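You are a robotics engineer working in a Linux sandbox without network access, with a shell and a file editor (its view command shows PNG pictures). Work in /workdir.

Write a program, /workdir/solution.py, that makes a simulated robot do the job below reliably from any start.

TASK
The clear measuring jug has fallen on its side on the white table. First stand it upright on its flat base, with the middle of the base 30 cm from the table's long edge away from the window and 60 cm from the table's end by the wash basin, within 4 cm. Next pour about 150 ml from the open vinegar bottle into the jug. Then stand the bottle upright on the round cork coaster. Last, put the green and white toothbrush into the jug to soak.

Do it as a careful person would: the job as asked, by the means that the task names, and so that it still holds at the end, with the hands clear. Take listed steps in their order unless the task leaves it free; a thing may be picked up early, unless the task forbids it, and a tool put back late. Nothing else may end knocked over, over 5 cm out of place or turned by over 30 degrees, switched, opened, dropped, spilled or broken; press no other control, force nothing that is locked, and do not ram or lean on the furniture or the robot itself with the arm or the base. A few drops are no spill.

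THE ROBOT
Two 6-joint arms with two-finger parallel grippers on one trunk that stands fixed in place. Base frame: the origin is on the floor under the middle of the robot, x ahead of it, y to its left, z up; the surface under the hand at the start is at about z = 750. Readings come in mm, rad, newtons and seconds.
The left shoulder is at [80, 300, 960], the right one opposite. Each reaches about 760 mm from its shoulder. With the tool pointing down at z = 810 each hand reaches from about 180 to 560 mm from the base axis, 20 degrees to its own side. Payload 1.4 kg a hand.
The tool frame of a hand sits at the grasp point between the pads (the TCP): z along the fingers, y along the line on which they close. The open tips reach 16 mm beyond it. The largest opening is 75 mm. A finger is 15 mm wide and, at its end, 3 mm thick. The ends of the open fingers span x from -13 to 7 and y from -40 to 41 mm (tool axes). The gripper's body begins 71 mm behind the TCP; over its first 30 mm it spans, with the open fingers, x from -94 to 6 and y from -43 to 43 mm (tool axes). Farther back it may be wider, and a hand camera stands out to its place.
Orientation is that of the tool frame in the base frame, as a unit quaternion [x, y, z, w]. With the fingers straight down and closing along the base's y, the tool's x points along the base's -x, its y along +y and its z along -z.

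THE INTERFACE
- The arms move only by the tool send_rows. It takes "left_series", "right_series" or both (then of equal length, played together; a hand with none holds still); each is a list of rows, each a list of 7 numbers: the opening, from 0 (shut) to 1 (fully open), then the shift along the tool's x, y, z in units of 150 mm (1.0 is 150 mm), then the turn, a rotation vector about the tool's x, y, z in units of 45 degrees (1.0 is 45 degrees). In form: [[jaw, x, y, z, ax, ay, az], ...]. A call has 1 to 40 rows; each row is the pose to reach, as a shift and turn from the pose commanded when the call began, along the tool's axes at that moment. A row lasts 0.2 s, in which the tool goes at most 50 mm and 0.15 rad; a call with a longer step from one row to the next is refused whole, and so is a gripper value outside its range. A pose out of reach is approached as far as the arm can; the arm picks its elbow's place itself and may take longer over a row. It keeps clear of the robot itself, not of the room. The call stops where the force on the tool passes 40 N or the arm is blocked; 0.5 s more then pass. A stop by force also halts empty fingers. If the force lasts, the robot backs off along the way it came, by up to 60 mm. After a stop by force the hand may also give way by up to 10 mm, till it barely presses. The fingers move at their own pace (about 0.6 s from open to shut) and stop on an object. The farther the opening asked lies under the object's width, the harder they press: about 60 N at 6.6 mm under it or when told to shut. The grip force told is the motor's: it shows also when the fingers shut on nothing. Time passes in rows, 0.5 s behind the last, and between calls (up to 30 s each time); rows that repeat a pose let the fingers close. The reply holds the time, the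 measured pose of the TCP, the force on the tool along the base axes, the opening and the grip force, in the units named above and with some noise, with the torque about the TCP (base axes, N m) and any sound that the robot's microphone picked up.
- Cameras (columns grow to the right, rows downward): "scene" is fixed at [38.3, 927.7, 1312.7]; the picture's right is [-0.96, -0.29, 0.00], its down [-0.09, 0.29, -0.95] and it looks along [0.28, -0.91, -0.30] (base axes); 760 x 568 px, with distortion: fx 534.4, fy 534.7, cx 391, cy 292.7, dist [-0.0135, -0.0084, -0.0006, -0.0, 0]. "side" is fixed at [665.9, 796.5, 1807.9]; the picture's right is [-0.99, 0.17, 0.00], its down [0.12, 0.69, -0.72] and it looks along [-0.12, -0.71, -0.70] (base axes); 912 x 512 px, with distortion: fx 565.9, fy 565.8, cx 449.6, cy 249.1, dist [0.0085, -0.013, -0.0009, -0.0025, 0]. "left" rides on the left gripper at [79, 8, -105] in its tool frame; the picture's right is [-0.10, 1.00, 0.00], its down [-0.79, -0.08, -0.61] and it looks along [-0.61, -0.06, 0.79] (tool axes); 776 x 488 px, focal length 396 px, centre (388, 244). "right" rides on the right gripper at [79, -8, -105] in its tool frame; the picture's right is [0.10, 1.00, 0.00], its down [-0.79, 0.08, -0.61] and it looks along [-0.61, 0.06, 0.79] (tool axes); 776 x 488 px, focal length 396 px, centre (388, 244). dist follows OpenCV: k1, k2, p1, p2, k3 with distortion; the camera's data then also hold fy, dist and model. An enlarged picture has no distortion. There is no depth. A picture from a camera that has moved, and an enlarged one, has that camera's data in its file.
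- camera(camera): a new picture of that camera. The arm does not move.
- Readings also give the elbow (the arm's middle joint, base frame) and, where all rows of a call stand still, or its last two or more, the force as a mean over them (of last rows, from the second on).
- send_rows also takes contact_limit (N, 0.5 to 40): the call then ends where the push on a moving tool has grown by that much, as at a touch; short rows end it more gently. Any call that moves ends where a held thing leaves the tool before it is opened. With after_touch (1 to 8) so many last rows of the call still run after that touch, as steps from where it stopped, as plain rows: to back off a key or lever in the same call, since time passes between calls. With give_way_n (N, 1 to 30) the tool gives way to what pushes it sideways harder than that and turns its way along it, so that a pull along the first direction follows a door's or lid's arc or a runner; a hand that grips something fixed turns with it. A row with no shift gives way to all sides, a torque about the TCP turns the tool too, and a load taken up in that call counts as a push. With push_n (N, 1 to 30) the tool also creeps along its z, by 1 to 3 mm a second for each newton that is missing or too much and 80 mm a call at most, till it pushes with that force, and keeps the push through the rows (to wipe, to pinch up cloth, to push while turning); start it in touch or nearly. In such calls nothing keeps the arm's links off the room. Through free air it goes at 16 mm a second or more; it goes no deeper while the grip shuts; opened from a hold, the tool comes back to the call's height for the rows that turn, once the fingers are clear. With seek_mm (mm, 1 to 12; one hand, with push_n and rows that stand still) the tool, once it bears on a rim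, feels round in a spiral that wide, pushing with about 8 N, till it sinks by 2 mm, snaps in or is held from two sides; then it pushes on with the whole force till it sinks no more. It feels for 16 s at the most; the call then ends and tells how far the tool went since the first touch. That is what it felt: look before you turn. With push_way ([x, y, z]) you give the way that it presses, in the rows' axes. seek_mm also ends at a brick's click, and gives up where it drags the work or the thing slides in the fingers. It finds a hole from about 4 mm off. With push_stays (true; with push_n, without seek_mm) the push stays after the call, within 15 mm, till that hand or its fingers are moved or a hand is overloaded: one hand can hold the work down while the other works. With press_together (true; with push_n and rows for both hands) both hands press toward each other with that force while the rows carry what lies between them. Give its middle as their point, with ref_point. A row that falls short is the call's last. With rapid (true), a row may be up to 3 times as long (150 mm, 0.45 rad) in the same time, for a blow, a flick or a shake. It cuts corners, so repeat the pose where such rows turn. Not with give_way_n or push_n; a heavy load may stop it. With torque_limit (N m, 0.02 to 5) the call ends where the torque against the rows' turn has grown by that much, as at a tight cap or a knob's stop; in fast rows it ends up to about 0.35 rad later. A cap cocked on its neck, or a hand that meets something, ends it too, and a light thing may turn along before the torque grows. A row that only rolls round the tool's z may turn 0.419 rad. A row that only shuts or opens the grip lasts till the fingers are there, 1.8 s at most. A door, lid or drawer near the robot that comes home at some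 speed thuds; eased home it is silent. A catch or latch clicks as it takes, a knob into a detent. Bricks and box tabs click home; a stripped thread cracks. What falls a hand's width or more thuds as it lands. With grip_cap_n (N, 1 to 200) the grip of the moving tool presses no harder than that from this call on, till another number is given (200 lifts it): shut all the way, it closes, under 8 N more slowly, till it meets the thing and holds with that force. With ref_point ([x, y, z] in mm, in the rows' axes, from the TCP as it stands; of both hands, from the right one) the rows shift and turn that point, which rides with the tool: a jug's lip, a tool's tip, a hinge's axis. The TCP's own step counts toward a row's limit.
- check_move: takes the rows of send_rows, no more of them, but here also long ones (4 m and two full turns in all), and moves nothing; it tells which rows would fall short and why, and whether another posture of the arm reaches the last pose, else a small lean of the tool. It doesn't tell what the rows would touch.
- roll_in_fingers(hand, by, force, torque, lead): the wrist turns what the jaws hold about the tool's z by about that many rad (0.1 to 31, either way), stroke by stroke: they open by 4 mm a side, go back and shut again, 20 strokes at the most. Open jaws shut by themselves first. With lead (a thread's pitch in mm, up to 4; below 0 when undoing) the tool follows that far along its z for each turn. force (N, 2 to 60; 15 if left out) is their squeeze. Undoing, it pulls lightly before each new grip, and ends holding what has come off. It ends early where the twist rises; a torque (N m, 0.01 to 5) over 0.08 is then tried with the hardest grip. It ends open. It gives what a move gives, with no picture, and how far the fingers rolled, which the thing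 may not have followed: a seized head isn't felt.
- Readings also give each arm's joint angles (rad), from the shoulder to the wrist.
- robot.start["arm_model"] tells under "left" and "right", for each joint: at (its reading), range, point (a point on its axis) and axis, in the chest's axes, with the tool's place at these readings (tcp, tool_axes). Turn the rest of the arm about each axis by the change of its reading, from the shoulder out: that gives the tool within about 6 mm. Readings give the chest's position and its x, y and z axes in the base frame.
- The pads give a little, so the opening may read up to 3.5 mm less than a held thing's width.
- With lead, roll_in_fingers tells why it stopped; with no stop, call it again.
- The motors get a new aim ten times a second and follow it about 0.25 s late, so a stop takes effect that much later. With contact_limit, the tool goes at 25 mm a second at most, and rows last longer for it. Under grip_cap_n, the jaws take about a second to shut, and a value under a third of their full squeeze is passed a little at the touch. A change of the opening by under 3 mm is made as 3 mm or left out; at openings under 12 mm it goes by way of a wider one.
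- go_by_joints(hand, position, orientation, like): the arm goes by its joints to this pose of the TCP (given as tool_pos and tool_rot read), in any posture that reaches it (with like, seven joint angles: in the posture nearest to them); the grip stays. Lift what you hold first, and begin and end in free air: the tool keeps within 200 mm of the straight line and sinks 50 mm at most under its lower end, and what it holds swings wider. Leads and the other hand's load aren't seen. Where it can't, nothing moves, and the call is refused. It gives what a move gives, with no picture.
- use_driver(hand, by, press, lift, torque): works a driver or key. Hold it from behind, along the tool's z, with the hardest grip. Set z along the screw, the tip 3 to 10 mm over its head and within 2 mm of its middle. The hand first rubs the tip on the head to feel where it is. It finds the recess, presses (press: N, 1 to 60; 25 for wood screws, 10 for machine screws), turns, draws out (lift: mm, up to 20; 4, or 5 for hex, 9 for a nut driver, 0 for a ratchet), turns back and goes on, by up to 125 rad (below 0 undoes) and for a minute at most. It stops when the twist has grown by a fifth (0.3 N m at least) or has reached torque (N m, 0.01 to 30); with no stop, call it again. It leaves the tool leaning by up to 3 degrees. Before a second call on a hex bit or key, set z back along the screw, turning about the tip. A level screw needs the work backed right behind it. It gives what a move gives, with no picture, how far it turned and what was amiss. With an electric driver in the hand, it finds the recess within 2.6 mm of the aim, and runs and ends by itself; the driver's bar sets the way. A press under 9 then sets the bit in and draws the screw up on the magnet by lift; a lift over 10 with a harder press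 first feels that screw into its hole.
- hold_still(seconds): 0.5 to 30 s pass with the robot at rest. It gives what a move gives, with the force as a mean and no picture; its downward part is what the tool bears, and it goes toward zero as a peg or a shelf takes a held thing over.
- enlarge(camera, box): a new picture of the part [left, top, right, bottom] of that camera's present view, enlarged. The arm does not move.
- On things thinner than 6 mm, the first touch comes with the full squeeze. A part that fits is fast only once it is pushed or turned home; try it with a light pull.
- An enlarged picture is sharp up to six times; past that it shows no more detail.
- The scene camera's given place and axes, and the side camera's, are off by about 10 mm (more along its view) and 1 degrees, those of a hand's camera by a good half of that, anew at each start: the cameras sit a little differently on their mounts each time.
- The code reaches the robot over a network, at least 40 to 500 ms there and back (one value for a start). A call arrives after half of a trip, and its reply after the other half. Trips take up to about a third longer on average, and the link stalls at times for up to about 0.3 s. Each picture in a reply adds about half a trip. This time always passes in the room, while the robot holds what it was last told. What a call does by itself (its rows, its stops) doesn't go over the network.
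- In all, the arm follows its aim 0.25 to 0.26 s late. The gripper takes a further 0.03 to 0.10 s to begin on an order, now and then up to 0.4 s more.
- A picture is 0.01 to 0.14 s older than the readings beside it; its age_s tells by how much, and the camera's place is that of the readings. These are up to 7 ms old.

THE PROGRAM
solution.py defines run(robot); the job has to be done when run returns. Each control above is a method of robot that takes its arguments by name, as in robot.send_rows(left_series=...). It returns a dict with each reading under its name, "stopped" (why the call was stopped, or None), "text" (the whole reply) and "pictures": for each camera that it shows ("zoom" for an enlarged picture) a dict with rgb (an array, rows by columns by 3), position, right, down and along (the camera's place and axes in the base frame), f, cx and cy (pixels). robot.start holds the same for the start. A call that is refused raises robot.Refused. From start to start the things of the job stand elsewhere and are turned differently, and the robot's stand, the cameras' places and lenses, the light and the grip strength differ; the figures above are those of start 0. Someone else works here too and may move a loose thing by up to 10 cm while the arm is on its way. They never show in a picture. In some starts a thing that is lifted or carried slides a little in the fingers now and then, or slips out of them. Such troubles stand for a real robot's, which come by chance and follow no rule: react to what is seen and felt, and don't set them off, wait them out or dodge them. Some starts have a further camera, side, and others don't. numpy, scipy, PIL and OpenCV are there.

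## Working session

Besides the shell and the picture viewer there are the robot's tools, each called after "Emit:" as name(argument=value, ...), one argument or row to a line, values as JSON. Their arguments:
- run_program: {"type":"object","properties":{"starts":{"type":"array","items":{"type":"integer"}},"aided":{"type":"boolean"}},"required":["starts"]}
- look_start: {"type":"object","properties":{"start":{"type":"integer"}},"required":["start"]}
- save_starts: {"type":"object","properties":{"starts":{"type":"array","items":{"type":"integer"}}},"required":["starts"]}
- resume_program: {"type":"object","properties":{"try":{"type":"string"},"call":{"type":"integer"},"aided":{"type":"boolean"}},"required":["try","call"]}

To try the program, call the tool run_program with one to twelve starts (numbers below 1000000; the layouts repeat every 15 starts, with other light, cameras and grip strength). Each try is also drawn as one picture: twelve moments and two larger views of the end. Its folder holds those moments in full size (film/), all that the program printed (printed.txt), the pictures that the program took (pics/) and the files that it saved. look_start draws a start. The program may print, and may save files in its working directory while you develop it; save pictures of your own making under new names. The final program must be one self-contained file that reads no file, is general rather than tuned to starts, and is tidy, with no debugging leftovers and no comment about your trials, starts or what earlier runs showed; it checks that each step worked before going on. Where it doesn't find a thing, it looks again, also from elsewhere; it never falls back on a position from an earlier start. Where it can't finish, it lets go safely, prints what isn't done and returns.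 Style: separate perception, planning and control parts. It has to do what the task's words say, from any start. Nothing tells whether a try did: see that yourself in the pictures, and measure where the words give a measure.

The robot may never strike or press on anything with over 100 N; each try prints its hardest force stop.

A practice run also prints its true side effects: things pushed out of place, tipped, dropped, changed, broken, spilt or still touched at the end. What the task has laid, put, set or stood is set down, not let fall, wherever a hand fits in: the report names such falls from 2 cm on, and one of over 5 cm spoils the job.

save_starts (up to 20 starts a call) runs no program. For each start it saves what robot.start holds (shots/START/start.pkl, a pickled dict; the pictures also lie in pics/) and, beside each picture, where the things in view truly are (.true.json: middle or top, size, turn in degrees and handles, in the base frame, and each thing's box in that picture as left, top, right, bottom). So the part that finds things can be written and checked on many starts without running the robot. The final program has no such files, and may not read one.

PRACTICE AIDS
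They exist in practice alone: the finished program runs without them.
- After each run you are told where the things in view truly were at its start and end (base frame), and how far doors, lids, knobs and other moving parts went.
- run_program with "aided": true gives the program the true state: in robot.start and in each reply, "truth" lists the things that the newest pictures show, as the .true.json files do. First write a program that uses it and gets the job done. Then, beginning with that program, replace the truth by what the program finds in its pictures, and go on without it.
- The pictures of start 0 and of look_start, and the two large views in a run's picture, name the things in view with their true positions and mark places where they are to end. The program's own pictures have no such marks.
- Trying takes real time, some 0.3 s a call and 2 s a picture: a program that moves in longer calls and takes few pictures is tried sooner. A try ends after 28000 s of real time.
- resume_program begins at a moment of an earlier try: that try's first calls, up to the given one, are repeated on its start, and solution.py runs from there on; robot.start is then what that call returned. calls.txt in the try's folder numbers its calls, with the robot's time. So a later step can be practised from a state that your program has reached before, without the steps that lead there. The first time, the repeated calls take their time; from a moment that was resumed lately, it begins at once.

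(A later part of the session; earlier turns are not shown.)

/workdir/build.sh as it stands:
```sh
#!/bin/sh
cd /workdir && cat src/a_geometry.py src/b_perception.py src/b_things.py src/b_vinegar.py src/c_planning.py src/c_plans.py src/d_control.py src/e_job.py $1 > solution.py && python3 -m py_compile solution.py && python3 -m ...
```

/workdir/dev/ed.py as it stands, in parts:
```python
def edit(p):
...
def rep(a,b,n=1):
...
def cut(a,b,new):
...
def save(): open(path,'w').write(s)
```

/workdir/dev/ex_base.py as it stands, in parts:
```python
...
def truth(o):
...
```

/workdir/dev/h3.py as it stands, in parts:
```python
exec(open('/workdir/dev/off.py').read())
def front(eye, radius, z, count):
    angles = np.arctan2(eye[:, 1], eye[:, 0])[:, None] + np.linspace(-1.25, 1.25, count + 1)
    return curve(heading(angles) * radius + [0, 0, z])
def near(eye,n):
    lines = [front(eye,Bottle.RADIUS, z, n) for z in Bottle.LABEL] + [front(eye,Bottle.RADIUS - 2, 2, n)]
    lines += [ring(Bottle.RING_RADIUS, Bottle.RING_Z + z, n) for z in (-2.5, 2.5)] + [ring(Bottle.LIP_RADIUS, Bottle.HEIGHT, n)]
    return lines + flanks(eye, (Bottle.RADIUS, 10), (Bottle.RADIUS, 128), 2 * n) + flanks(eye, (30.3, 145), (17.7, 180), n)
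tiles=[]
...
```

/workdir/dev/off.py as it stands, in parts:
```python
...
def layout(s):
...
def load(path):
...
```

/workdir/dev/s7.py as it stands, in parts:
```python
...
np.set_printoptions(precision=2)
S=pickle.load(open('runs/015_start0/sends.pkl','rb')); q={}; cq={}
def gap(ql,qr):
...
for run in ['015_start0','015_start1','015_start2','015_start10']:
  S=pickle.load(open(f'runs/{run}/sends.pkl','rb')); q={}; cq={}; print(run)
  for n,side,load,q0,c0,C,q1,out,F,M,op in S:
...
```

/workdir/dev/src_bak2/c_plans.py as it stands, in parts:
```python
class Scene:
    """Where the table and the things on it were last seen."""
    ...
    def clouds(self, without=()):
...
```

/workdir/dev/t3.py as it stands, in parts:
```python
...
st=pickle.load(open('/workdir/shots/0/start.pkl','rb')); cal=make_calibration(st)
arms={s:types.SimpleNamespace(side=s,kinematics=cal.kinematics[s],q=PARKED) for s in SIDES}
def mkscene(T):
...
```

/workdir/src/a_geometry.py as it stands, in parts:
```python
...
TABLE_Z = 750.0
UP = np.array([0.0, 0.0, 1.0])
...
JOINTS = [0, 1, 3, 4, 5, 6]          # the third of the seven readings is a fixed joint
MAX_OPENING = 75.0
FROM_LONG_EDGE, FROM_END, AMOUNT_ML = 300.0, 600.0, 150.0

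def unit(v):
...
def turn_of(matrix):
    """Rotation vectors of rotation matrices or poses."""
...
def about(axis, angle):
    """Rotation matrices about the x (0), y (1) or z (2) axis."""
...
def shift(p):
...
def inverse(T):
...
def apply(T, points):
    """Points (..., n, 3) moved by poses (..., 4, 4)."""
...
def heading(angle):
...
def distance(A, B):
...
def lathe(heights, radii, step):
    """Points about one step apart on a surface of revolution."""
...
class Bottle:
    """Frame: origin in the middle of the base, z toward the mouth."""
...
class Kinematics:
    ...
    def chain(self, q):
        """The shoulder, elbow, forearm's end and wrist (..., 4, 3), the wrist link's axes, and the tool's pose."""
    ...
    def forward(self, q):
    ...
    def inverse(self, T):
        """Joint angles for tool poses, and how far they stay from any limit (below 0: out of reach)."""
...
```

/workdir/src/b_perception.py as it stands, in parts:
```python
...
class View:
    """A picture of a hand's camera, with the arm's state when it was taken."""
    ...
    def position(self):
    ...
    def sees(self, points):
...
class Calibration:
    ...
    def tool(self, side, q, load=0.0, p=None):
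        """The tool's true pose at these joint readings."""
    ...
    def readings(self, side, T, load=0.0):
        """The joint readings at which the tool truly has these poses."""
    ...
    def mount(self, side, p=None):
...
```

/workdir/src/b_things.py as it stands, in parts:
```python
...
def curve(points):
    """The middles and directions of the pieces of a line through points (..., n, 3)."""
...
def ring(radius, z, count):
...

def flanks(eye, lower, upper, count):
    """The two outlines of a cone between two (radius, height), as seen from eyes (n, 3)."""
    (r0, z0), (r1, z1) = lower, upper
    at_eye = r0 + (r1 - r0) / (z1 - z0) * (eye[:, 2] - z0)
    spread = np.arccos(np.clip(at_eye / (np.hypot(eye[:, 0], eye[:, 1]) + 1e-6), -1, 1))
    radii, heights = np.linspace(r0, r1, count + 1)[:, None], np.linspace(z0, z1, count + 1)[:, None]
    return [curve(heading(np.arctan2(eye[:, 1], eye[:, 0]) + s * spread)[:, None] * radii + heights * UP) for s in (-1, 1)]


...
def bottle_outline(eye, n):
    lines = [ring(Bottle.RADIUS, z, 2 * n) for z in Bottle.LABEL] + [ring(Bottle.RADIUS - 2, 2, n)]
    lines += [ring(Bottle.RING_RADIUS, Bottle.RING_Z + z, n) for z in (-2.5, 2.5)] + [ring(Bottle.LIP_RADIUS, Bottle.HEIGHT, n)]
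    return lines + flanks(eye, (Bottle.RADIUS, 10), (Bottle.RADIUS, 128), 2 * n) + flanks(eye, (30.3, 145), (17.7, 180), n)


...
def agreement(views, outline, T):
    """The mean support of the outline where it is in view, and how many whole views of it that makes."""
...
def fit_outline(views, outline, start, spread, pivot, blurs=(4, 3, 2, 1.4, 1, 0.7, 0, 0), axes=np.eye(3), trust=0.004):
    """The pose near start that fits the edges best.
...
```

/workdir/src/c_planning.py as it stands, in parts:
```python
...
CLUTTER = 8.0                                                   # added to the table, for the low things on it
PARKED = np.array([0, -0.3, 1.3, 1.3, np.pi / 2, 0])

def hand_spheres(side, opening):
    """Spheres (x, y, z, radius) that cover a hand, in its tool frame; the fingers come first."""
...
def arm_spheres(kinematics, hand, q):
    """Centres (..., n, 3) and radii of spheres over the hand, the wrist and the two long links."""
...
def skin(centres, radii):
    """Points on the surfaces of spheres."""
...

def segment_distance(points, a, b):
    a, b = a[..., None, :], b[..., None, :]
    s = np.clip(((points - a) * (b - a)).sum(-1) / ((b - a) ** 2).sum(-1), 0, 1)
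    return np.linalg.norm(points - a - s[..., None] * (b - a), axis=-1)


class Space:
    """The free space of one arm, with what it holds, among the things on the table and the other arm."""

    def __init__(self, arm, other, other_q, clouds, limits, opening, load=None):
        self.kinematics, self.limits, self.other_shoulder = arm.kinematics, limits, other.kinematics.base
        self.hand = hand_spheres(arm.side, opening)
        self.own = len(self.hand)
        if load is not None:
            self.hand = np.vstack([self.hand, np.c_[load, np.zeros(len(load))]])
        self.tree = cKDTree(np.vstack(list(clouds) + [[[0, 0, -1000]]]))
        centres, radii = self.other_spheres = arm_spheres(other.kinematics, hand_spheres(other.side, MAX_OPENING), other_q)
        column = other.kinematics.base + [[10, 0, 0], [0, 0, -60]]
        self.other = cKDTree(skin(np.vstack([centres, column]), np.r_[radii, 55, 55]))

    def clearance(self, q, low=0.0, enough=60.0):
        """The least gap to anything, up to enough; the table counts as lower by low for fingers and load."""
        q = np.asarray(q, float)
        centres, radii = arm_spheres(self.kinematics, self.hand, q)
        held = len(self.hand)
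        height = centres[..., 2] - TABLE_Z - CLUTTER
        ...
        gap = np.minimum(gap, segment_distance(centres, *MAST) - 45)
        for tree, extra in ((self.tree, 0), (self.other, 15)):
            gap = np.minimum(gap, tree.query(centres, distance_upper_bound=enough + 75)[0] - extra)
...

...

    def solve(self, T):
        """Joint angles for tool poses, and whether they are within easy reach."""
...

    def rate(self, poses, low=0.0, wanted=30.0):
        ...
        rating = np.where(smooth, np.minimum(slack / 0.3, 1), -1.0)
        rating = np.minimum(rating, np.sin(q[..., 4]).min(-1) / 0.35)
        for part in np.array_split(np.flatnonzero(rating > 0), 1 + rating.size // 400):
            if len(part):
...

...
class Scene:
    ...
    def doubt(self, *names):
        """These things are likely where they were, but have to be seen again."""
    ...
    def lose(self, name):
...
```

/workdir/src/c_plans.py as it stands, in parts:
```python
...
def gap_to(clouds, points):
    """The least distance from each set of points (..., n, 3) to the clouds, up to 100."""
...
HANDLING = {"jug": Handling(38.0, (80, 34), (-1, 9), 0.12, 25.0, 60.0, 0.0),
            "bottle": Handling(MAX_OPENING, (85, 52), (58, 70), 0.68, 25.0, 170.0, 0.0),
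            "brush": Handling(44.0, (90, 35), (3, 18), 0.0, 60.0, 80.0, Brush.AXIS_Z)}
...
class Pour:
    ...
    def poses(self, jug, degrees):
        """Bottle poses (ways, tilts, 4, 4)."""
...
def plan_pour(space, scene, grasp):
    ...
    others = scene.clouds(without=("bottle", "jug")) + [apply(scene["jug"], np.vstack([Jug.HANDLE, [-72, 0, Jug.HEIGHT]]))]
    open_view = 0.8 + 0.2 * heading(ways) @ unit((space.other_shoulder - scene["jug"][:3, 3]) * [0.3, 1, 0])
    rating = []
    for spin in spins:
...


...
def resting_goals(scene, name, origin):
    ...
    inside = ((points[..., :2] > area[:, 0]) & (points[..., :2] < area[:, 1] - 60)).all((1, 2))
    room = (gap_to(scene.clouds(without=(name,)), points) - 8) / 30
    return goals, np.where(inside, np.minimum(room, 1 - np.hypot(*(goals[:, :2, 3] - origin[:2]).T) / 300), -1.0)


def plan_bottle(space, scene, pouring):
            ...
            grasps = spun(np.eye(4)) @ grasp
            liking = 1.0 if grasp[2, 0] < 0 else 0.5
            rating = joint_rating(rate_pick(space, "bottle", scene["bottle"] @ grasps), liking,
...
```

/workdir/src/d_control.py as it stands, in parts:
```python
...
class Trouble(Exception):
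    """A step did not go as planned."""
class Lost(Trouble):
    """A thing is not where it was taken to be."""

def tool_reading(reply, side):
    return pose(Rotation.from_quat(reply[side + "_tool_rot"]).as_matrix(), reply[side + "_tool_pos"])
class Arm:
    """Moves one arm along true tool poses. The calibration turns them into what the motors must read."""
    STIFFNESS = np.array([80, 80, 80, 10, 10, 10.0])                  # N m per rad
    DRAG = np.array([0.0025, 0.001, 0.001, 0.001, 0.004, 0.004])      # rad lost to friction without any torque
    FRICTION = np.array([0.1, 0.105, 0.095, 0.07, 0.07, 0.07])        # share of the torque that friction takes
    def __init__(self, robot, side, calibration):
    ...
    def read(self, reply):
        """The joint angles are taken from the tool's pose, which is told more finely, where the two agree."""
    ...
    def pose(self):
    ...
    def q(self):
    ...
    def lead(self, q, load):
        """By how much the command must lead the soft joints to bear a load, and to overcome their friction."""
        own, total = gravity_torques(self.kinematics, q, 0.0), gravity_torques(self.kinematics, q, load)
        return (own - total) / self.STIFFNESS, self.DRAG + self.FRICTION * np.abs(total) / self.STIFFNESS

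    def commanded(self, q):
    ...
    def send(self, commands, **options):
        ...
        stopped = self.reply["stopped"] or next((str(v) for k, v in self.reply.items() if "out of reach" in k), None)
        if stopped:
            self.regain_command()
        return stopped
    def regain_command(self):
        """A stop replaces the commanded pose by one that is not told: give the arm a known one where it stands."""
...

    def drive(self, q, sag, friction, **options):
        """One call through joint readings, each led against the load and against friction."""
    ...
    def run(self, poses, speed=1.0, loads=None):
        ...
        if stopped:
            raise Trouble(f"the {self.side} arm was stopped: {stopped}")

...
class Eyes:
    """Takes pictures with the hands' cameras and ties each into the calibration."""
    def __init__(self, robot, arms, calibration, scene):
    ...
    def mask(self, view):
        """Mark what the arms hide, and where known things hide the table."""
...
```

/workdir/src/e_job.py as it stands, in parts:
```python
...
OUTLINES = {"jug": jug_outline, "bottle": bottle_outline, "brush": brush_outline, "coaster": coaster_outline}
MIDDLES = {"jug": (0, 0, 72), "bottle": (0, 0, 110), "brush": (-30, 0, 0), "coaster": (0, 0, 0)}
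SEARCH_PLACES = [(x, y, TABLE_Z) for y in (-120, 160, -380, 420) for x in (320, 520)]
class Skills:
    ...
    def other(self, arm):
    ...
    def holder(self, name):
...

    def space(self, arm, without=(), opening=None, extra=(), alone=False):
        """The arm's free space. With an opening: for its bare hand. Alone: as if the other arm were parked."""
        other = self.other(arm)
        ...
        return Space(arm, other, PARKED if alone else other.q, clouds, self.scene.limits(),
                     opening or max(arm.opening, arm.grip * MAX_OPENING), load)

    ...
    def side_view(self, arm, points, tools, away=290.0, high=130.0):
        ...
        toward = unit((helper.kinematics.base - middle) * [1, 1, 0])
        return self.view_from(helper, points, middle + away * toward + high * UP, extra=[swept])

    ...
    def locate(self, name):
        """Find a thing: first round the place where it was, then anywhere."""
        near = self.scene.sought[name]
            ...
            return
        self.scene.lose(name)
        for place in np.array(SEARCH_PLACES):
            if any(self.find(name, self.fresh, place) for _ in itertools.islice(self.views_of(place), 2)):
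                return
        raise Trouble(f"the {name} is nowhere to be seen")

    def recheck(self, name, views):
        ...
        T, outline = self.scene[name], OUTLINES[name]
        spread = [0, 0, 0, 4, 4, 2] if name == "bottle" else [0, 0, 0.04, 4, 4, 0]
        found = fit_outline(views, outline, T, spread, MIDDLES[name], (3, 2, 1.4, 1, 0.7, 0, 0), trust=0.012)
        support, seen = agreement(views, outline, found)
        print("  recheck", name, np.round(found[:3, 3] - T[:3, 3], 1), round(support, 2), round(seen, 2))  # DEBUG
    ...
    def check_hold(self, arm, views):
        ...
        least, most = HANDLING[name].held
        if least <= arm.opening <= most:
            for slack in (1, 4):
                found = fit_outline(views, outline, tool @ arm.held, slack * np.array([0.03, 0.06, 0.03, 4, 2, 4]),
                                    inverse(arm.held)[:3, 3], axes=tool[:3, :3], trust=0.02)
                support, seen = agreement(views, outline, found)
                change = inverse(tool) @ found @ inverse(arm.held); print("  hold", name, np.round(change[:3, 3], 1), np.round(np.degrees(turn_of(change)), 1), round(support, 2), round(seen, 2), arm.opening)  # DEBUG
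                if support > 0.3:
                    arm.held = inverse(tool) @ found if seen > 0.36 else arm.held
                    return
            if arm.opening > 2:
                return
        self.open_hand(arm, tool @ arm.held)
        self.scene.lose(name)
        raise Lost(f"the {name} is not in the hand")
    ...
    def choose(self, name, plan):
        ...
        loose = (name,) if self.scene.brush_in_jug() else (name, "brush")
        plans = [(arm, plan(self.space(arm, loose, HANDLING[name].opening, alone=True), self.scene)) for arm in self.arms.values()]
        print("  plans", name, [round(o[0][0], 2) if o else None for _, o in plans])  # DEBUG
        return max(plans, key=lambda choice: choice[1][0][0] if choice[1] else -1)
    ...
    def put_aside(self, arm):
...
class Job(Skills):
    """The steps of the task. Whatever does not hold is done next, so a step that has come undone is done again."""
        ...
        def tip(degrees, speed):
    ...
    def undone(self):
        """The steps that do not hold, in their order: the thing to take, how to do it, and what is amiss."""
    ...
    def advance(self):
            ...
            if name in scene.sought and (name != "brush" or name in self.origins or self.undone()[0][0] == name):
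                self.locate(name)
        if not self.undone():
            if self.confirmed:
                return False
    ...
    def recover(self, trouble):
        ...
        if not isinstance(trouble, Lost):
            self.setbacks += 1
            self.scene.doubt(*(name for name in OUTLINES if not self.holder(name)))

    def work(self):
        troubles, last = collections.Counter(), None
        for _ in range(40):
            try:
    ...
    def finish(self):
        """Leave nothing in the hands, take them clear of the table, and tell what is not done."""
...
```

```bash
cd /workdir && cp -r src dev/src_bak3 && cat dev/ed.py && grep -n "def find_coaster" -A16 src/b_things.py && grep -n "def best_fit" -A12 src/b_things.py && grep -n "def viewing" -A6 src/b_things.py && python3 - <<'E'
exec(open('/workdir/dev/ed.py').read())
edit('b_things.py')
rep('''def flanks(eye, lower, upper, count):''','''def front(eye, radius, z, count):
    """The part of a ring that faces the eyes (n, 3)."""
    angles = np.arctan2(eye[:, 1], eye[:, 0])[:, None] + np.linspace(-1.25, 1.25, count + 1)
    return curve(heading(angles) * radius + [0, 0, z])


def flanks(eye, lower, upper, count):''')
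rep('''    lines = [ring(Bottle.RADIUS, z, 2 * n) for z in Bottle.LABEL] + [ring(Bottle.RADIUS - 2, 2, n)]''',
'''    lines = [front(eye, Bottle.RADIUS, z, n) for z in Bottle.LABEL] + [front(eye, Bottle.RADIUS - 2, 2, n)]''')
save()
edit('a_geometry.py')
rep('''MAX_OPENING = 75.0
''','''STIFFNESS = np.array([80, 80, 80, 10, 10, 10.0])      # of the joints, in N m per rad
MAX_OPENING = 75.0
''')
save()
edit('c_planning.py')
rep('''PARKED = np.array''','''SAG_PER_KG, MOST_SAG = 90.0, 79.0                               # with more sag the robot takes the arm as blocked
PARKED = np.array''')
rep('''    def __init__(self, arm, other, other_q, clouds, limits, opening, load=None):
        self.kinematics, self.limits, self.other_shoulder = arm.kinematics, limits, other.kinematics.base
''','''    def __init__(self, arm, other, other_q, clouds, limits, opening, load=None, kg=0.0):
        self.kinematics, self.limits, self.other_shoulder, self.kg = arm.kinematics, limits, other.kinematics.base, kg
''')
rep('''        self.other = cKDTree(skin(np.vstack([centres, column]), np.r_[radii, 55, 55]))
''','''        self.other = cKDTree(with_sag(skin(np.vstack([centres, column]), np.r_[radii, 55, 55]), other.load - kg))
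''')
rep('''def segment_distance(''','''def with_sag(points, kg):
    """Points on an arm, and where the robot takes them to be: a loaded arm hangs below its command."""
    return np.vstack([points, points + SAG_PER_KG * kg * UP]) if abs(kg) > 0.1 else points


def segment_distance(''')
rep("((self.tree, 0), (self.other, 15))","((self.tree, 0), (self.other, 20))")
rep('''        rating = np.minimum(rating, np.sin(q[..., 4]).min(-1) / 0.35)
''','''        rating = np.min([rating, np.sin(q[..., 4]).min(-1) / 0.35, (MOST_SAG - self.sag(q).max(-1)) / 14], axis=0)
''')
rep('''    def solve(self, T):''','''    def sag(self, q):
        """By how much the load draws the tool below its command."""
        points, link, T = self.kinematics.chain(q)
        levers = ((T[..., None, :3, 3] - points[..., :3, :]) * np.cross(link[..., None, :, 1], UP)).sum(-1)
        return 9.81e-3 * self.kg * (levers ** 2 / STIFFNESS[1:4]).sum(-1)

    def solve(self, T):''')
save()
edit('d_control.py')
rep('''    STIFFNESS = np.array([80, 80, 80, 10, 10, 10.0])                  # N m per rad
''','')
rep("(own - total) / self.STIFFNESS, self.DRAG + self.FRICTION * np.abs(total) / self.STIFFNESS","(own - total) / STIFFNESS, self.DRAG + self.FRICTION * np.abs(total) / STIFFNESS")
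rep('''def tool_reading(''','''class Stopped(Trouble):
    """An arm was stopped on its way, and may have touched something."""


def tool_reading(''')
cut('''        if stopped:
            self.regain_command()''','''    def drive(''','''        if stopped and "blocked" in stopped and self.load > 0.3 and self.take_command(self.command):
            if distance(*self.kinematics.forward(np.array([self.reading, self.aim]))) < 25:
                return None                   # it only hung low under its load
        if stopped:
            self.load = self.load if self.opening > 1.5 else 0.0
            self.aim, self.trim = self.reading, np.zeros(6)
            self.take_command(self.commanded(self.reading + 0.85 * self.lead(self.reading, self.load)[0]))
        return stopped

    def take_command(self, command):
        """A stop replaces the commanded pose by one that is not told: give the arm a known one again."""
        self.command = command
        try:
            self.read(self.robot.go_by_joints(hand=self.side, position=command[:3, 3].tolist(),
                                              orientation=Rotation.from_matrix(command[:3, :3]).as_quat().tolist(),
                                              like=self.reply[self.side + "_joint angles"]))
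        except self.robot.Refused:
            return False
        return True

''')
rep('''raise Trouble(f"the {self.side} arm was stopped''','''raise Stopped(f"the {self.side} arm was stopped''')
save()
E
grep -n "def drive" -B22 src/d_control.py | head -40
```

```text
def edit(p):
    global s,path
    path='/workdir/src/'+p; s=open(path).read()
def rep(a,b,n=1):
    global s
    assert s.count(a)==n,(s.count(a),a)
    s=s.replace(a,b)
def cut(a,b,new):
    global s
    i=s.index(a); j=s.index(b,i) if b else len(s); s=s[:i]+new+s[j:]
def save(): open(path,'w').write(s)
188:def find_coaster(views, area):
189-    grid = area_grid(TABLE_Z + Coaster.HEIGHT, 4.0, area)
190-    radius = 4.0 * np.hypot(*np.mgrid[-16:17, -16:17])
191-    inner, outer = (radius > Bottle.RADIUS) & (radius < Coaster.RADIUS - 3), (radius > Coaster.RADIUS + 4) & (radius < 66)
192-    score = cv2.filter2D(colour_share(views, "cork", grid), -1, inner / inner.sum() - 0.7 * outer / outer.sum())
193-    if score.max() < 0.35:
194-        return None
195-    start = shift(grid.reshape(-1, 3)[score.argmax()] - [0, 0, Coaster.HEIGHT])
196-    return best_fit(views, coaster_outline, [start], [0, 0, 0, 4, 4, 0], (0, 0, 0), 0.15)
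197-
198-
199-def find_bottle(views, area):
200-    """The standing bottle, by its blue neck ring and label and then by its outline."""
201-    grid = area_grid(TABLE_Z + Coaster.HEIGHT / 2, 2.0, area)
202-    radius = 2.0 * np.hypot(*np.mgrid[-19:20, -19:20])
203-    band, disc = np.abs(radius - Bottle.RING_RADIUS + 1) < 2, radius < Bottle.RADIUS + 3
204-    neck = cv2.filter2D(colour_share(views, "blue", grid + Bottle.RING_Z * UP), -1, band / band.sum())
149:def best_fit(views, outline, starts, spread, pivot, least):
150-    """Fit from several starts. The best pose, if its outline is supported well enough."""
151-    fits = []
152-    for start in starts:
153-        useful = viewing(views, apply(start, [pivot])[0], 50)
154-        if useful:
155-            T = fit_outline(useful, outline, start, spread, pivot)
156-            support, seen = agreement(useful, outline, T)
157-            if support > least and seen > 1.2:
158-                fits.append(T)
159-    return max(fits, key=lambda T: confidence(views, outline, T), default=None)
160-
161-
143:def viewing(views, point, radius):
144-    """The views that show something of a ball round the point."""
145-    probes = point + radius * np.vstack([np.eye(3), -np.eye(3), np.zeros((1, 3))])
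146-    return [view for view in views if view.sees(probes).sum() >= 2]
147-
148-
149-def best_fit(views, outline, starts, spread, pivot, least):
64-        self.command = commands[-1]
65-        stopped = self.reply["stopped"] or next((str(v) for k, v in self.reply.items() if "out of reach" in k), None)
66-        if stopped and "blocked" in stopped and self.load > 0.3 and self.take_command(self.command):
67-            if distance(*self.kinematics.forward(np.array([self.reading, self.aim]))) < 25:
68-                return None                   # it only hung low under its load
69-        if stopped:
70-            self.load = self.load if self.opening > 1.5 else 0.0
71-            self.aim, self.trim = self.reading, np.zeros(6)
72-            self.take_command(self.commanded(self.reading + 0.85 * self.lead(self.reading, self.load)[0]))
73-        return stopped
74-
75-    def take_command(self, command):
76-        """A stop replaces the commanded pose by one that is not told: give the arm a known one again."""
77-        self.command = command
78-        try:
79-            self.read(self.robot.go_by_joints(hand=self.side, position=command[:3, 3].tolist(),
80-                                              orientation=Rotation.from_matrix(command[:3, :3]).as_quat().tolist(),
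81-                                              like=self.reply[self.side + "_joint angles"]))
82-        except self.robot.Refused:
83-            return False
84-        return True
85-
86:    def drive(self, q, sag, friction, **options):
```

```bash
cd /workdir && python3 - <<'E'
exec(open('/workdir/dev/ed.py').read())
edit('d_control.py')
cut('''        if stopped and "blocked" in stopped''','''    def take_command(''','''        if not stopped or self.only_sagged(stopped):
            return None
        self.load = self.load if self.opening > 1.5 else 0.0
        self.aim, self.trim = self.reading, np.zeros(6)
        self.take_command(self.commanded(self.reading + 0.85 * self.lead(self.reading, self.load)[0]))
        return stopped

    def only_sagged(self, stopped):
        """Whether a loaded arm that was taken as blocked gets to its aim after all."""
        def miss():
            return distance(*self.kinematics.forward(np.array([self.reading, self.aim])))
        print("  STOP", stopped, round(miss()))  # DEBUG
        return "blocked" in stopped and self.load > 0.3 and miss() < 90 and self.take_command(self.command) and miss() < 25

''')
save()
edit('e_job.py')
rep('''    def space(self, arm, without=(), opening=None, extra=(), alone=False):
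        """The arm's free space. With an opening: for its bare hand. Alone: as if the other arm were parked."""''',
'''    def space(self, arm, without=(), opening=None, extra=(), alone=False, kg=0.0):
        """The arm's free space. With an opening: for its bare hand. Alone: as if the other arm were parked."""''')
rep('''                     opening or max(arm.opening, arm.grip * MAX_OPENING), load)''','''                     opening or max(arm.opening, arm.grip * MAX_OPENING), load, kg or arm.load)''')
rep('''        plans = [(arm, plan(self.space(arm, loose, HANDLING[name].opening, alone=True), self.scene)) for arm in self.arms.values()]
''','''        plans = [(arm, plan(self.space(arm, loose, HANDLING[name].opening, alone=True, kg=HANDLING[name].mass), self.scene))
                 for arm in self.arms.values()]
''')
rep('''high * UP, extra=[swept])''','''high * UP, extra=[with_sag(swept, arm.load)])''')
rep('''        spread = [0, 0, 0, 4, 4, 2] if name == "bottle" else [0, 0, 0.04, 4, 4, 0]
        found = fit_outline(views, outline, T, spread, MIDDLES[name], (3, 2, 1.4, 1, 0.7, 0, 0), trust=0.012)
''','''        spread = [0, 0, 0, 2.2, 4, 2] if name == "bottle" else [0, 0, 0.04, 4, 4, 0]
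        axes = about(2, np.arctan2(*(T[:3, 3] - views[0].position)[1::-1]))
        found = fit_outline(views, outline, T, spread, MIDDLES[name], (3, 2, 1.4, 1, 0.7, 0, 0), axes, trust=0.012)
''')
cut('''        if least <= arm.opening <= most:
            for slack''','''        self.open_hand(arm, tool @ arm.held)''','''        if least <= arm.opening <= most:
            fits = [fit_outline(views, outline, tool @ arm.held, spread, inverse(arm.held)[:3, 3], axes=tool[:3, :3], trust=0.02)
                    for spread in ([0.03, 0.05, 0.03, 4, 3, 4], [0.03, 0.22, 0.03, 15, 3, 15])]
            (steady, seen), (slid, still_seen) = (agreement(views, outline, T) for T in fits)
            for T, a in zip(fits, (steady, slid)): change = inverse(tool) @ T @ inverse(arm.held); print("  hold", name, np.round(change[:3, 3]), np.round(np.degrees(turn_of(change))), round(a, 2), end="")  # DEBUG
            print("", round(seen, 2), arm.opening)  # DEBUG
            if slid > max(0.42, 1.3 * steady) and still_seen > 0.25:
                arm.held = inverse(tool) @ fits[1]
            elif steady > 0.3 and seen > 0.5:
                arm.held = inverse(tool) @ fits[0]
            if arm.opening > 2 or max(steady, slid) > 0.3:
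                return
''')
rep('''        """Find a thing: first round the place where it was, then anywhere."""''','''        """Find a thing: first round the place where it was, then with both hands free, then anywhere."""''')
rep('''            return
        self.scene.lose(name)
        for place in np.array(SEARCH_PLACES):''','''            return
        self.scene.lose(name)
        for arm in self.arms.values():
            if arm.holds:
                return self.put_aside(arm)
        for place in np.array(SEARCH_PLACES):''')
rep('''                self.locate(name)
        if not self.undone():''','''                self.locate(name)
                return True
        if not self.undone():''')
rep('''            self.setbacks += 1
            self.scene.doubt(*(name for name in OUTLINES if not self.holder(name)))
''','''            self.setbacks += 1
            if isinstance(trouble, Stopped) or not any(arm.holds for arm in self.arms.values()):
                self.scene.doubt(*(name for name in OUTLINES if not self.holder(name)))
''')
rep("for _ in range(40):","for _ in range(90):")
save()
edit('c_plans.py')
rep('''    room = (gap_to(scene.clouds(without=(name,)), points) - 8) / 30
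''','''    missing = [lathe([0, 50], [0, 150], 15) * [1, 1, 0] + np.r_[place[:2], TABLE_Z] for other, place in scene.sought.items()
               if place is not None and scene[other] is None and other != "brush"]
    room = (gap_to(scene.clouds(without=(name,)), points) - 8) / 30
    room = np.minimum(room, 0.2 + gap_to(missing, points) / 20)
''')
save()
E
cat > dev/sim.py <<'E'
# offline run of the job's logic with perfect motion and perception
exec(open('/workdir/dev/t3.py').read().split('if __name__')[0])
import io
class Fake:
    Refused=type('R',(Exception,),{})
    start=st
def simulate(truth,move=None,verbose=False):
    job=Job(Fake()); log=[]; stat={'rows':0,'gap':99,'sag':0}
    job.scene.corner=truth.corner
    for k,T in truth.poses.items(): job.scene[k]=T
    for a in job.arms.values(): a.reading=a.aim=job.calibration.readings(a.side,a.kinematics.forward(PARKED)); a.command=a.kinematics.forward(a.reading)
    def send(s,commands,**o):
        o_=job.other(s); stat['rows']+=len(commands)+3
        c,r=arm_spheres(s.kinematics,hand_spheres(s.side,s.opening),s.kinematics.inverse(commands)[0]); c2,r2=arm_spheres(o_.kinematics,hand_spheres(o_.side,o_.opening),o_.kinematics.inverse(o_.command)[0])
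        stat['gap']=min(stat['gap'],(np.linalg.norm(c[:,:,None]-c2,axis=-1)-r[:,None]-r2).min())
        s.command=commands[-1]; s.reading=s.aim
        stat['sag']=max(stat['sag'],Space.sag(types.SimpleNamespace(kinematics=s.kinematics,kg=s.load),s.reading))
        s.opening=max(s.grip*75,0 if s.grip>0 else {'jug':5,'bottle':62,'brush':10}[cur[0]])
    Arm.send=send; Arm.wait=lambda s,t:None; cur=[None]
    blank=np.zeros((488,776,3),np.uint8)
    def look(s,arm,tie=True):
        stat['rows']+=6; v=View(dict(rgb=blank,f=396,cx=388,cy=244),arm.side,arm.reading,arm.opening,arm.load); s.calibration.place(v); s.mask(v); return v
    Eyes.look=look
    def find(name,views,near=None):
        n=sum(v.sees(apply(truth[name],Scene.SHAPES[name].points(20))).mean()>0.7 for v in views)
        if n>1: job.scene[name]=truth[name]
        return name not in job.scene.sought
    job.find=find
    def recheck(name,views):
        if move and name==move[0] and len(move)>1: truth[name]=shift(move.pop())@truth[name]
        seen=sum(v.sees(apply(job.scene[name],Scene.SHAPES[name].points(20))).mean() for v in views)
        if seen<0.5: log.append(f'{name} seen {seen:.2f}')
        if seen>0.2 and distance(truth[name],job.scene[name])>20: job.scene.lose(name); raise Lost(name+' moved')
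    job.recheck=recheck
    def hold(arm,views):
        if len(views)>1 or views[0].side!=arm.side:
            v=views[-1]; P=apply(arm.pose@arm.held,Scene.SHAPES[arm.holds].points(20)); seen=v.sees(P).mean()
            if seen<0.5: log.append(f'held {arm.holds} seen {seen:.2f}')
        elif sys._getframe(1).f_code.co_name in('set_down','soak_brush'): log.append(f'no side view {arm.holds}')
    job.check_hold=hold
    oh=job.open_hand
    def open_hand(arm,T): truth[arm.holds]=T; oh(arm,T)
    job.open_hand=open_hand
    tk=job.take
    def take(name,arm,options):
        cur[0]=name; log.append(f"{name[:3]} {arm.side[0]} {options[0][0] if options else -1:.2f}"+('^' if name=='bottle' and options and options[0][1][2,0]>0 else '')); return tk(name,arm,options)
    job.take=take
    def dose(arm,tip,picture):
        tip(100,0.3); job.poured=True; job.scene.vinegar=150
    job.dose=dose
    out=io.StringIO(); t=time.time()
    with contextlib.redirect_stdout(sys.stdout if verbose else out): job.work(); job.finish()
    bad=[l for l in out.getvalue().splitlines() if l.startswith(('Trouble','Not'))]
    return job,f"{', '.join(log)} | t {stat['rows']*0.2:.0f} gap {stat['gap']:.0f} sag {stat['sag']:.0f} cpu {time.time()-t:.0f} {dict(collections.Counter(bad)) if bad else ''}"
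if __name__=='__main__':
    for s in map(int,sys.argv[1:]): print(s,simulate(mkscene(layout(s)))[1],flush=True)
E
sed -i 's/q=PARKED) for/q=PARKED,load=0) for/' dev/t3.py
export OMP_NUM_THREADS=1 OPENBLAS_NUM_THREADS=1; (python3 dev/sim.py 0 1 2 3 4 5 6 7 > /tmp/a.txt 2>&1 &  python3 dev/sim.py 10 8 9 11 12 13 14 > /tmp/b.txt 2>&1; wait); cat /tmp/a.txt /tmp/b.txt | cut -c1-330
```

```text
0 jug l 1.30, bot r 0.78, held bottle seen 0.46, held bottle seen 0.47, bru l 0.53, brush seen 0.45, brush seen 0.45 | t 287 gap 51 sag 73 cpu 31 
1 jug l 1.30, bot l 1.30, held bottle seen 0.27, bru r 1.30, brush seen 0.36, brush seen 0.45 | t 280 gap 48 sag 55 cpu 23 
2 jug l 1.30, bot l 1.30, held bottle seen 0.32, bru r 1.30, brush seen 0.36, brush seen 0.45 | t 272 gap 52 sag 58 cpu 28 
3 jug l 1.06, bot l 0.63^, held bottle seen 0.34, bru r 0.39, no side view brush, jug seen 0.00 | t 265 gap 63 sag 30 cpu 26 
4 jug l 1.30, bot l 1.30, held bottle seen 0.39, bru r 1.30, brush seen 0.36, brush seen 0.45 | t 277 gap 86 sag 65 cpu 28 
5 jug l 1.30, bot l 1.22, held bottle seen 0.25, bru r 0.99, brush seen 0.36, brush seen 0.36 | t 292 gap 40 sag 55 cpu 37 
6 jug l 1.30, bot l 0.90, held bottle seen 0.42, held bottle seen 0.48, bru r 1.30, brush seen 0.36, brush seen 0.45 | t 279 gap 44 sag 47 cpu 24 
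7 jug l 1.30, bot l 1.30, held bottle seen 0.20, bru r 1.30, brush seen 0.45, brush seen 0.45 | t 291 gap 46 sag 64 cpu 27 
10 jug l 1.30, bot l 0.63^, bru l 1.30, no side view brush, bru l 1.30 | t 345 gap 35 sag 64 cpu 73 
8 jug l 1.24, bot l 0.92, bru r 0.71 | t 297 gap 64 sag 55 cpu 25 
9 jug l 1.30, bot l 1.25, held bottle seen 0.34, bru r 1.01, brush seen 0.36, brush seen 0.36 | t 275 gap 49 sag 52 cpu 28 
11 jug l 1.30, bot l 1.30, held bottle seen 0.33, bru r 1.30, brush seen 0.36, brush seen 0.36 | t 263 gap 50 sag 52 cpu 26 
12 jug l 1.30, bot l 1.30, held bottle seen 0.26, bru r 1.30, brush seen 0.36, brush seen 0.36 | t 285 gap 37 sag 68 cpu 26 
13 jug l 1.30, bot l 0.96, held bottle seen 0.25, bru r 0.39 | t 289 gap 32 sag 55 cpu 25 
14 jug l 1.30, bot l 1.30, held bottle seen 0.32, bru r 1.30, brush seen 0.45, brush seen 0.45 | t 275 gap 35 sag 64 cpu 27 
```

```bash
cd /workdir && cat > dev/h4.py <<'E'
exec(open('/workdir/dev/sim.py').read().split('\nif __name__')[0])
for run in ('023_start0','024_start0','015_start0'):
    S=pickle.load(open(f'runs/{run}/sends.pkl','rb')); out=[]
    for n,side,ld,q0,c0,c,q,stop,*_ in S:
        if ld>0.5:
            k=cal.kinematics[side]; out.append((round(float(Space.sag(types.SimpleNamespace(kinematics=k,kg=0.68),q if not stop else c[-1]))),bool(stop)))
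    print(run,sorted(collections.Counter(out).items()).__repr__().replace('False','').replace('True','B').replace(' ','').replace('(','').replace(',),',':').replace(')',''))
fs=sorted(glob.glob('runs/015_start10/views/*.pkl'))
for f in fs:
    n=int(f[-8:-4])
    if 100<n<125:
        v,poses,ar=load(f); print(n,v.side,v.position.round(),{k:(a[0][:3,3].round(),a[2]) for k,a in ar.items()},poses['jug'][:3,3].round(),deg(np.arctan2(poses['jug'][1,0],poses['jug'][0,0])))
E
python3 dev/h4.py; grep -n "pour" -A12 runs/015_start10/printed.txt | head -20 | cut -c1-120; sed -n 104,116p runs/015_start10/calls.txt | cut -c1-100
```

```text
19:== pour: call 93, t 214, cpu 74, mem 400
20-  plans bottle [np.float64(0.62), None]
21-  move 0.9 load 0.00
22-  recheck bottle [-3.  -2.1 -1.3] 0.68 0.74
23-  move 1.2 load 0.00
24-  recheck bottle [ 0.5  1.1 -1.1] 0.68 0.76
25-  move 0.8 load 0.00
26-  hold bottle [ 0.7 -0.7  3.1] [ 0.3  2.5 -0.1] 0.67 0.75 63.8
27:Trouble: there is no place from which to watch the pour
28-  hold bottle [ 0.7  0.5 -1. ] [-0.3  0.6  0.5] 0.77 0.75 63.8
29-  found jug [501.  92. 750.] 2 0.36
30-Trouble: the coaster is nowhere to be seen
31-  hold bottle [-1.  -0.5  0.9] [0.7 1.1 0. ] 0.77 0.75 63.8
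32-  found jug [501.  92. 750.] 2 0.36
33-Trouble: the coaster is nowhere to be seen
34-  hold bottle [-1.   0.   0.2] [ 0.5 -0.4 -0.4] 0.78 0.76 63.8
35-  found jug [501.  92. 750.] 2 0.36
36-Trouble: the coaster is nowhere to be seen
37-  hold bottle [ 0.  -0.3  0.4] [ 0.3  0.3 -0. ] 0.78 0.76 63.8
38-  found jug [501.  91. 750.] 2 0.35
104 247.6 s send_rows
105 248.7 s hold_still
106 248.8 s camera
107 262.0 s send_rows
108 264.4 s hold_still
109 264.5 s camera
110 271.0 s send_rows
111 271.8 s send_rows
112 272.9 s hold_still
113 273.0 s camera
114 277.6 s send_rows
115 278.4 s send_rows
116 279.5 s hold_stillTraceback (most recent call last):
  File "/workdir/dev/h4.py", line 3, in <module>
    S=pickle.load(open(f'runs/{run}/sends.pkl','rb')); out=[]
                  ~~~~^^^^^^^^^^^^^^^^^^^^^^^^^^^^^^
FileNotFoundError: [Errno 2] No such file or directory: 'runs/023_start0/sends.pkl'
```

```bash
cd /workdir && ls runs/023_start0 runs/024_start0; sed -i "s/for run in ('023_start0','024_start0','015_start0')/for run in ('015_start0',)/" dev/h4.py; python3 dev/h4.py; head -12 runs/024_start0/printed.txt | cut -c1-200; cat dev/x1.py | head -40
```

```text
runs/023_start0:
calls.txt
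film
film.png
pics
printed.txt
solution.py

runs/024_start0:
calls.txt
film
film.png
pics
printed.txt
sends.pkl
solution.py
015_start0 [46:1,47:1,55:1,56:4,57:1,58:1,59:1,60:1,66:1,67:1,73,B,1,77,B,1,78,B,1,79:1,79,B,1,89,B,2,93,B,1,94,B,2]
106 left [ 367.  208. 1127.] {'left': (array([ 384.,  249., 1004.]), 'bottle'), 'right': (array([ 326., -301., 1203.]), None)} [502.  95. 750.] -21
109 left [ 374.  -17. 1138.] {'left': (array([ 407.,    2., 1013.]), 'bottle'), 'right': (array([ 326., -301., 1203.]), None)} [502.  95. 750.] -21
113 right [ 525. -108. 1140.] {'left': (array([ 407.,    2., 1013.]), 'bottle'), 'right': (array([ 526.,  -68., 1018.]), None)} [502.  95. 750.] -21
117 right [ 461. -139. 1199.] {'left': (array([ 406.,    2., 1012.]), 'bottle'), 'right': (array([ 471.,  -86., 1082.]), None)} [502.  95. 750.] -21
121 right [ 285. -329. 1130.] {'left': (array([ 406.,    1., 1012.]), 'bottle'), 'right': (array([ 274., -275., 1014.]), None)} [501.  92. 750.] -23
522 e67 F-4,-9 x6 | 522 e68 F-4,-10 x1 | 524 e68 F2,-7 x4 | 524 e70 F-4,-10 x2 | 526 e55 F-5,-10 x6 | 526 e57 F-4,-10 x1 | 530 e62 F-4,-8 x1 | 530 e63 F-6,-10 x5 | 531 e56 F-5,-9 x2 | 531 e59 F-2,-8 x
def run(robot):
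    job = _start(robot, "/workdir/runs/015_start0/cp_125.pkl")
    a = job.arms["right"]; k = a.kinematics; a.load = 0.68
    job.park(job.arms["left"])
    R0 = a.pose[:3, :3]; az = np.arctan2(R0[1, 2], R0[0, 2]); out = []
    rng = np.random.default_rng(0); T = None
    for i in range(70):
        if i % 2 == 0:
            while True:
                r = rng.uniform(520, 680)
                T = pose(about(2, 0.55) @ about(1, rng.uniform(-0.1, 0.2)) @ about(2, -az) @ R0, np.r_[(k.base + r * heading(0.55))[:2], rng.uniform(1060, 1110)])
                if k.inverse(T)[1] > 0.15: break
        else:
            T = shift(rng.uniform(-6, 6, 3) - [0, 0, 3]) @ T
        st = a.follow(between(a.pose, T, 12), 0.7 if i % 2 == 0 else 0.2)
        if not st: a.learn()
        e = distance(a.command, k.forward(a.reading)); F = np.array(a.reply["right_contact_force"])
        out.append((r, "%s%.0f e%.0f F%.0f,%.0f x%.0f" % ("B " * bool(st), r, e, F @ heading(0.55), F[2], distance(a.pose, T))))
    print(" | ".join(t for _, t in sorted(out)), a.load)
    _save(_SENDS, "sends.pkl")
```

```bash
cd /workdir && python3 - <<'E'
exec(open('/workdir/dev/ed.py').read())
edit('c_plans.py')
rep('''    open_view = 0.8 + 0.2 * heading(ways) @ unit((space.other_shoulder - scene["jug"][:3, 3]) * [0.3, 1, 0])
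''','''    toward_watcher = heading(ways) @ unit((space.other_shoulder - scene["jug"][:3, 3]) * [0.3, 1, 0])
    open_view = np.interp(toward_watcher, [-1, -0.5, 0, 1], [0.05, 0.3, 0.75, 1.0])
''')
rep("liking = 1.0 if grasp[2, 0] < 0 else 0.5","liking = 1.0 if grasp[2, 0] < 0 else 0.7")
save()
s=open('/workdir/dev/sim.py').read()
s=s.replace('''        tip(100,0.3); job.poured''','''        sh=[]
        for d in (75,100):
            tip(d,0.3); v=job.eyes.look(job.other(arm)); sh.append(v.sees(apply(job.scene['jug'],lathe([0,30],[52,54],20))).mean())
        e=v.position-job.scene['jug'][:3,3]; log.append(f"foot {min(sh):.2f} eye {np.hypot(*e[:2]):.0f},{e[2]:.0f}"); job.poured''')
s=s.replace("if seen<0.5: log.append(f'{name} seen","if seen<0.3: log.append(f'{name} seen").replace("if seen<0.5: log.append(f'held","if seen<0.2: log.append(f'held")
s=s[:s.index("\nif __name__")]+'''
def perturbed(s,seed):
    rng=np.random.default_rng([s,seed]); sc=mkscene(layout(s))
    if seed==0: return sc,None
    for k in ('jug','bottle','brush','coaster'):
        c=sc[k][:3,3].copy(); sc[k]=shift(c+np.r_[rng.normal(0,4,2),0])@pose(about(2,rng.normal(0,0.06)))@shift(-c)@sc[k]
    name=('jug','bottle','brush','coaster')[seed%4]
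    for _ in range(200):
        d=heading(rng.uniform(0,7))*rng.uniform(50,100); P=apply(shift(d)@sc[name],Scene.SHAPES[name].points(10))
        others=sc.clouds(without=(name,))+([] if name=='jug' else [apply(shift(sc.jug_place),lathe([0,145],[60,60],10))])
        if gap_to(others,P)>25 and P[:,0].min()>sc.corner[0,3]+10 and P[:,0].max()<640 and P[:,1].max()<sc.corner[1,3]-10: return sc,[name,d]
    return sc,None
if __name__=='__main__':
    for a in sys.argv[1:]:
        s,seed=map(int,(a+':0').split(':')[:2]); sc,mv=perturbed(s,seed); tag=mv and f"{mv[0]}{mv[1][:2].round()}"
        try: print(a,tag or '',simulate(sc,mv,verbose=len(sys.argv)==2)[1],flush=True)
        except Exception: import traceback; print(a,tag,traceback.format_exc()[-400:],flush=True)
'''
open('/workdir/dev/sim.py','w').write(s)
E
cat > dev/simall.sh <<'E'
#!/bin/bash
export OMP_NUM_THREADS=1 OPENBLAS_NUM_THREADS=1
A=(); B=(); i=0; for a in "$@"; do if ((i++%2)); then B+=($a); else A+=($a); fi; done
python3 dev/sim.py "${A[@]}" > /tmp/a.txt 2>&1 & python3 dev/sim.py "${B[@]}" > /tmp/b.txt 2>&1; wait
cat /tmp/a.txt /tmp/b.txt | sort -n | sed 's/Trouble: //g' | cut -c1-300
E
chmod +x dev/simall.sh; dev/simall.sh 0 3 10 6 8 13 0:1 3:1 10:1 0:3 3:3 10:3 6:1 8:1 13:1 1:1 2:1 4:1 5:1 7:1
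```

```text
0  jug l 1.30, bot l 0.89^, foot 1.00 eye 284,142, bru l 0.53 | t 286 gap 54 sag 35 cpu 26 
0:1 bottle[51. 23.] jug l 1.30, bot r 0.94, bot r 0.94, foot 1.00 eye 290,138, no side view bottle, coaster seen 0.00, bru l 0.84 | t 323 gap 57 sag 69 cpu 37 {'bottle moved': 1}
0:3 coaster[73. -2.] jug l 1.30, bot l 0.89^, foot 1.00 eye 284,142, bru l 0.91 | t 317 gap 59 sag 35 cpu 32 {'coaster moved': 1}
1:1 bottle[ 6. 64.] jug l 1.30, bot l 1.30, bot l 1.08, foot 1.00 eye 284,142, bru l 1.30 | t 323 gap 38 sag 55 cpu 29 {'bottle moved': 1}
2:1 bottle[43. 75.] jug l 1.30, bot l 1.30, bot l 1.30, foot 1.00 eye 284,142, bru r 1.18 | t 306 gap 51 sag 58 cpu 25 {'bottle moved': 1}
3  jug l 1.06, bot l 0.89^, foot 1.00 eye 284,142, bru r 0.39, no side view brush, jug seen 0.00 | t 270 gap 63 sag 31 cpu 20 
3:1 bottle[48. 15.] jug l 1.00, bot l 0.89^, bot l 0.90, foot 1.00 eye 284,142, bru l 0.66 | t 305 gap 34 sag 44 cpu 30 {'bottle moved': 1}
3:3 coaster[60.  9.] jug l 0.72, bot l 0.89^, foot 1.00 eye 284,142, bru l 0.60 | t 319 gap 51 sag 31 cpu 27 {'coaster moved': 1}
4:1 bottle[ 55. -32.] jug l 1.30, bot l 1.30, bot l 1.30, foot 1.00 eye 286,155, bru r 1.30 | t 329 gap 66 sag 63 cpu 30 {'bottle moved': 1}
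5:1 bottle[-53.   6.] jug l 1.30, bot l 1.28, bot l 0.89, foot 1.00 eye 284,142, bru r 1.30 | t 329 gap 40 sag 55 cpu 38 {'bottle moved': 1}
6  jug l 1.30, bot l 0.90, foot 1.00 eye 286,155, bru r 1.30 | t 283 gap 44 sag 47 cpu 19 
6:1 bottle[-48.  64.] jug l 1.30, bot l 0.89^, bot l 0.89^, bot l 0.89^, bot l 0.89^ | t 351 gap 23 sag 19 cpu 121 {'bottle moved': 1, 'there is no place from which to watch the pour': 5, 'Not done: the vinegar is not poured': 1, 'Not done: the bottle is not on the coaster': 1, 'Not done: the toothb
7:1 bottle[ 66. -69.] jug l 1.30, bot l 1.30, bot l 1.30, foot 1.00 eye 285,142, bru r 0.40, no side view brush, jug seen 0.00 | t 319 gap 46 sag 64 cpu 31 {'bottle moved': 1}
8  jug l 1.24, bot l 0.92, foot 1.00 eye 294,138, bru r 0.71 | t 301 gap 64 sag 55 cpu 22 
8:1 bottle[-59.  17.] jug l 1.30, bot l 1.01, bot l 0.07^, foot 1.00 eye 345,150, bru r 0.75 | t 358 gap 41 sag 38 cpu 44 {'bottle moved': 1}
10  jug l 1.30, bot l 0.89^, foot 1.00 eye 284,142, bru l 1.30, no side view brush, bru l 1.30 | t 349 gap 35 sag 64 cpu 61 
10:1 bottle[-55.  43.] jug l 1.30, bot l 0.89^, bot l 0.89^, foot 1.00 eye 284,142, bru l 1.30, no side view brush, bru l 1.30 | t 385 gap 66 sag 64 cpu 73 {'bottle moved': 1}
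10:3 coaster[88. 23.] jug l 1.30, bot l 0.89^, foot 1.00 eye 284,142, bot l 0.97, bru l 1.30, bru l 1.30 | t 501 gap 58 sag 64 cpu 90 {'coaster moved': 1}
13  jug l 1.30, bot l 0.96, foot 1.00 eye 284,142, bru r 0.39 | t 294 gap 32 sag 55 cpu 21 
13:1 bottle[42. 77.] jug l 1.30, bot l 1.10, bot l 0.96, foot 1.00 eye 284,142, bru r 0.70 | t 316 gap 67 sag 55 cpu 26 {'bottle moved': 1}
```

```bash
cd /workdir && cat > dev/h5.py <<'E'
exec(open('/workdir/dev/sim.py').read().split('\nif __name__')[0])
vp=viewing_postures; go=Skills.go; vf=Skills.view_from
def view_from(s,arm,points,eye,roam=50.0,extra=()):
    o=s.other(arm)
    if o.holds:
        P=vp(s.space(arm,extra=extra),s.calibration.mount(arm.side),arm.q,points,eye,roam)
        C=(arm.kinematics.forward(P)@s.calibration.mount(arm.side))[:,:3,3]
        print('VIEW',o.holds,o.side,'tool',o.pose[:3,3].round(),'z',o.pose[:3,2].round(1),'eye',eye.round(),len(P),C[:12:4].round().tolist(),file=sys.stderr,end=' ')
    v=vf(s,arm,points,eye,roam,extra)
    if o.holds: print(v and (v.position.round(),round(v.sees(points).mean(),2)),file=sys.stderr)
    if o.holds=='bottle' and sys.argv[1]=='6:1': raise SystemExit
    return v
Skills.view_from=view_from
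s,seed=map(int,(sys.argv[1]+':0').split(':')[:2]); sc,mv=perturbed(s,seed); print(sc.jug_place); simulate(sc,mv)
E
export OMP_NUM_THREADS=1; python3 dev/h5.py 6:1 2>&1 | tail -4 & python3 dev/h5.py 3 > /tmp/b.txt 2>&1; wait; cat /tmp/b.txt
```

```text
VIEW jug left tool [479. 100. 919.] z [ 0.7 -0.4 -0.6] eye [ 264. -133. 1006.] 200 [[255.0, -127.0, 1007.0], [263.0, -136.0, 996.0], [270.0, -127.0, 1013.0]] (array([ 255., -127., 1007.]), np.float64(0.98))
VIEW bottle left tool [ 359.  -43. 1010.] z [ 0.8  0.3 -0.6] eye [ 230. -147.  894.] 0 [] None
[450.  50. 750.]
VIEW jug left tool [507.  60. 919.] z [ 0.1 -0.8 -0.6] eye [ 245. -157. 1006.] 200 [[253.0, -162.0, 1008.0], [247.0, -157.0, 1008.0], [245.0, -160.0, 996.0]] (array([ 253., -162., 1008.]), np.float64(0.98))
VIEW bottle left tool [ 485.  175. 1010.] z [ 0.1 -0.8 -0.6] eye [ 237. -140.  894.] 200 [[240.0, -141.0, 892.0], [240.0, -149.0, 903.0], [227.0, -142.0, 904.0]] (array([ 240., -141.,  892.]), np.float64(0.93))
VIEW bottle left tool [461. 275. 881.] z [ 0.3 -0.8 -0.6] eye [295.  40. 978.] 200 [[292.0, 38.0, 986.0], [292.0, 38.0, 973.0], [280.0, 42.0, 989.0]] (array([292.,  38., 986.]), np.float64(0.94))
VIEW brush right tool [ 426.   59. 1100.] z [ 0.9 -0.3 -0.3] eye [ 225.  189. 1032.] 0 [] None
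[450.  50. 750.]
```

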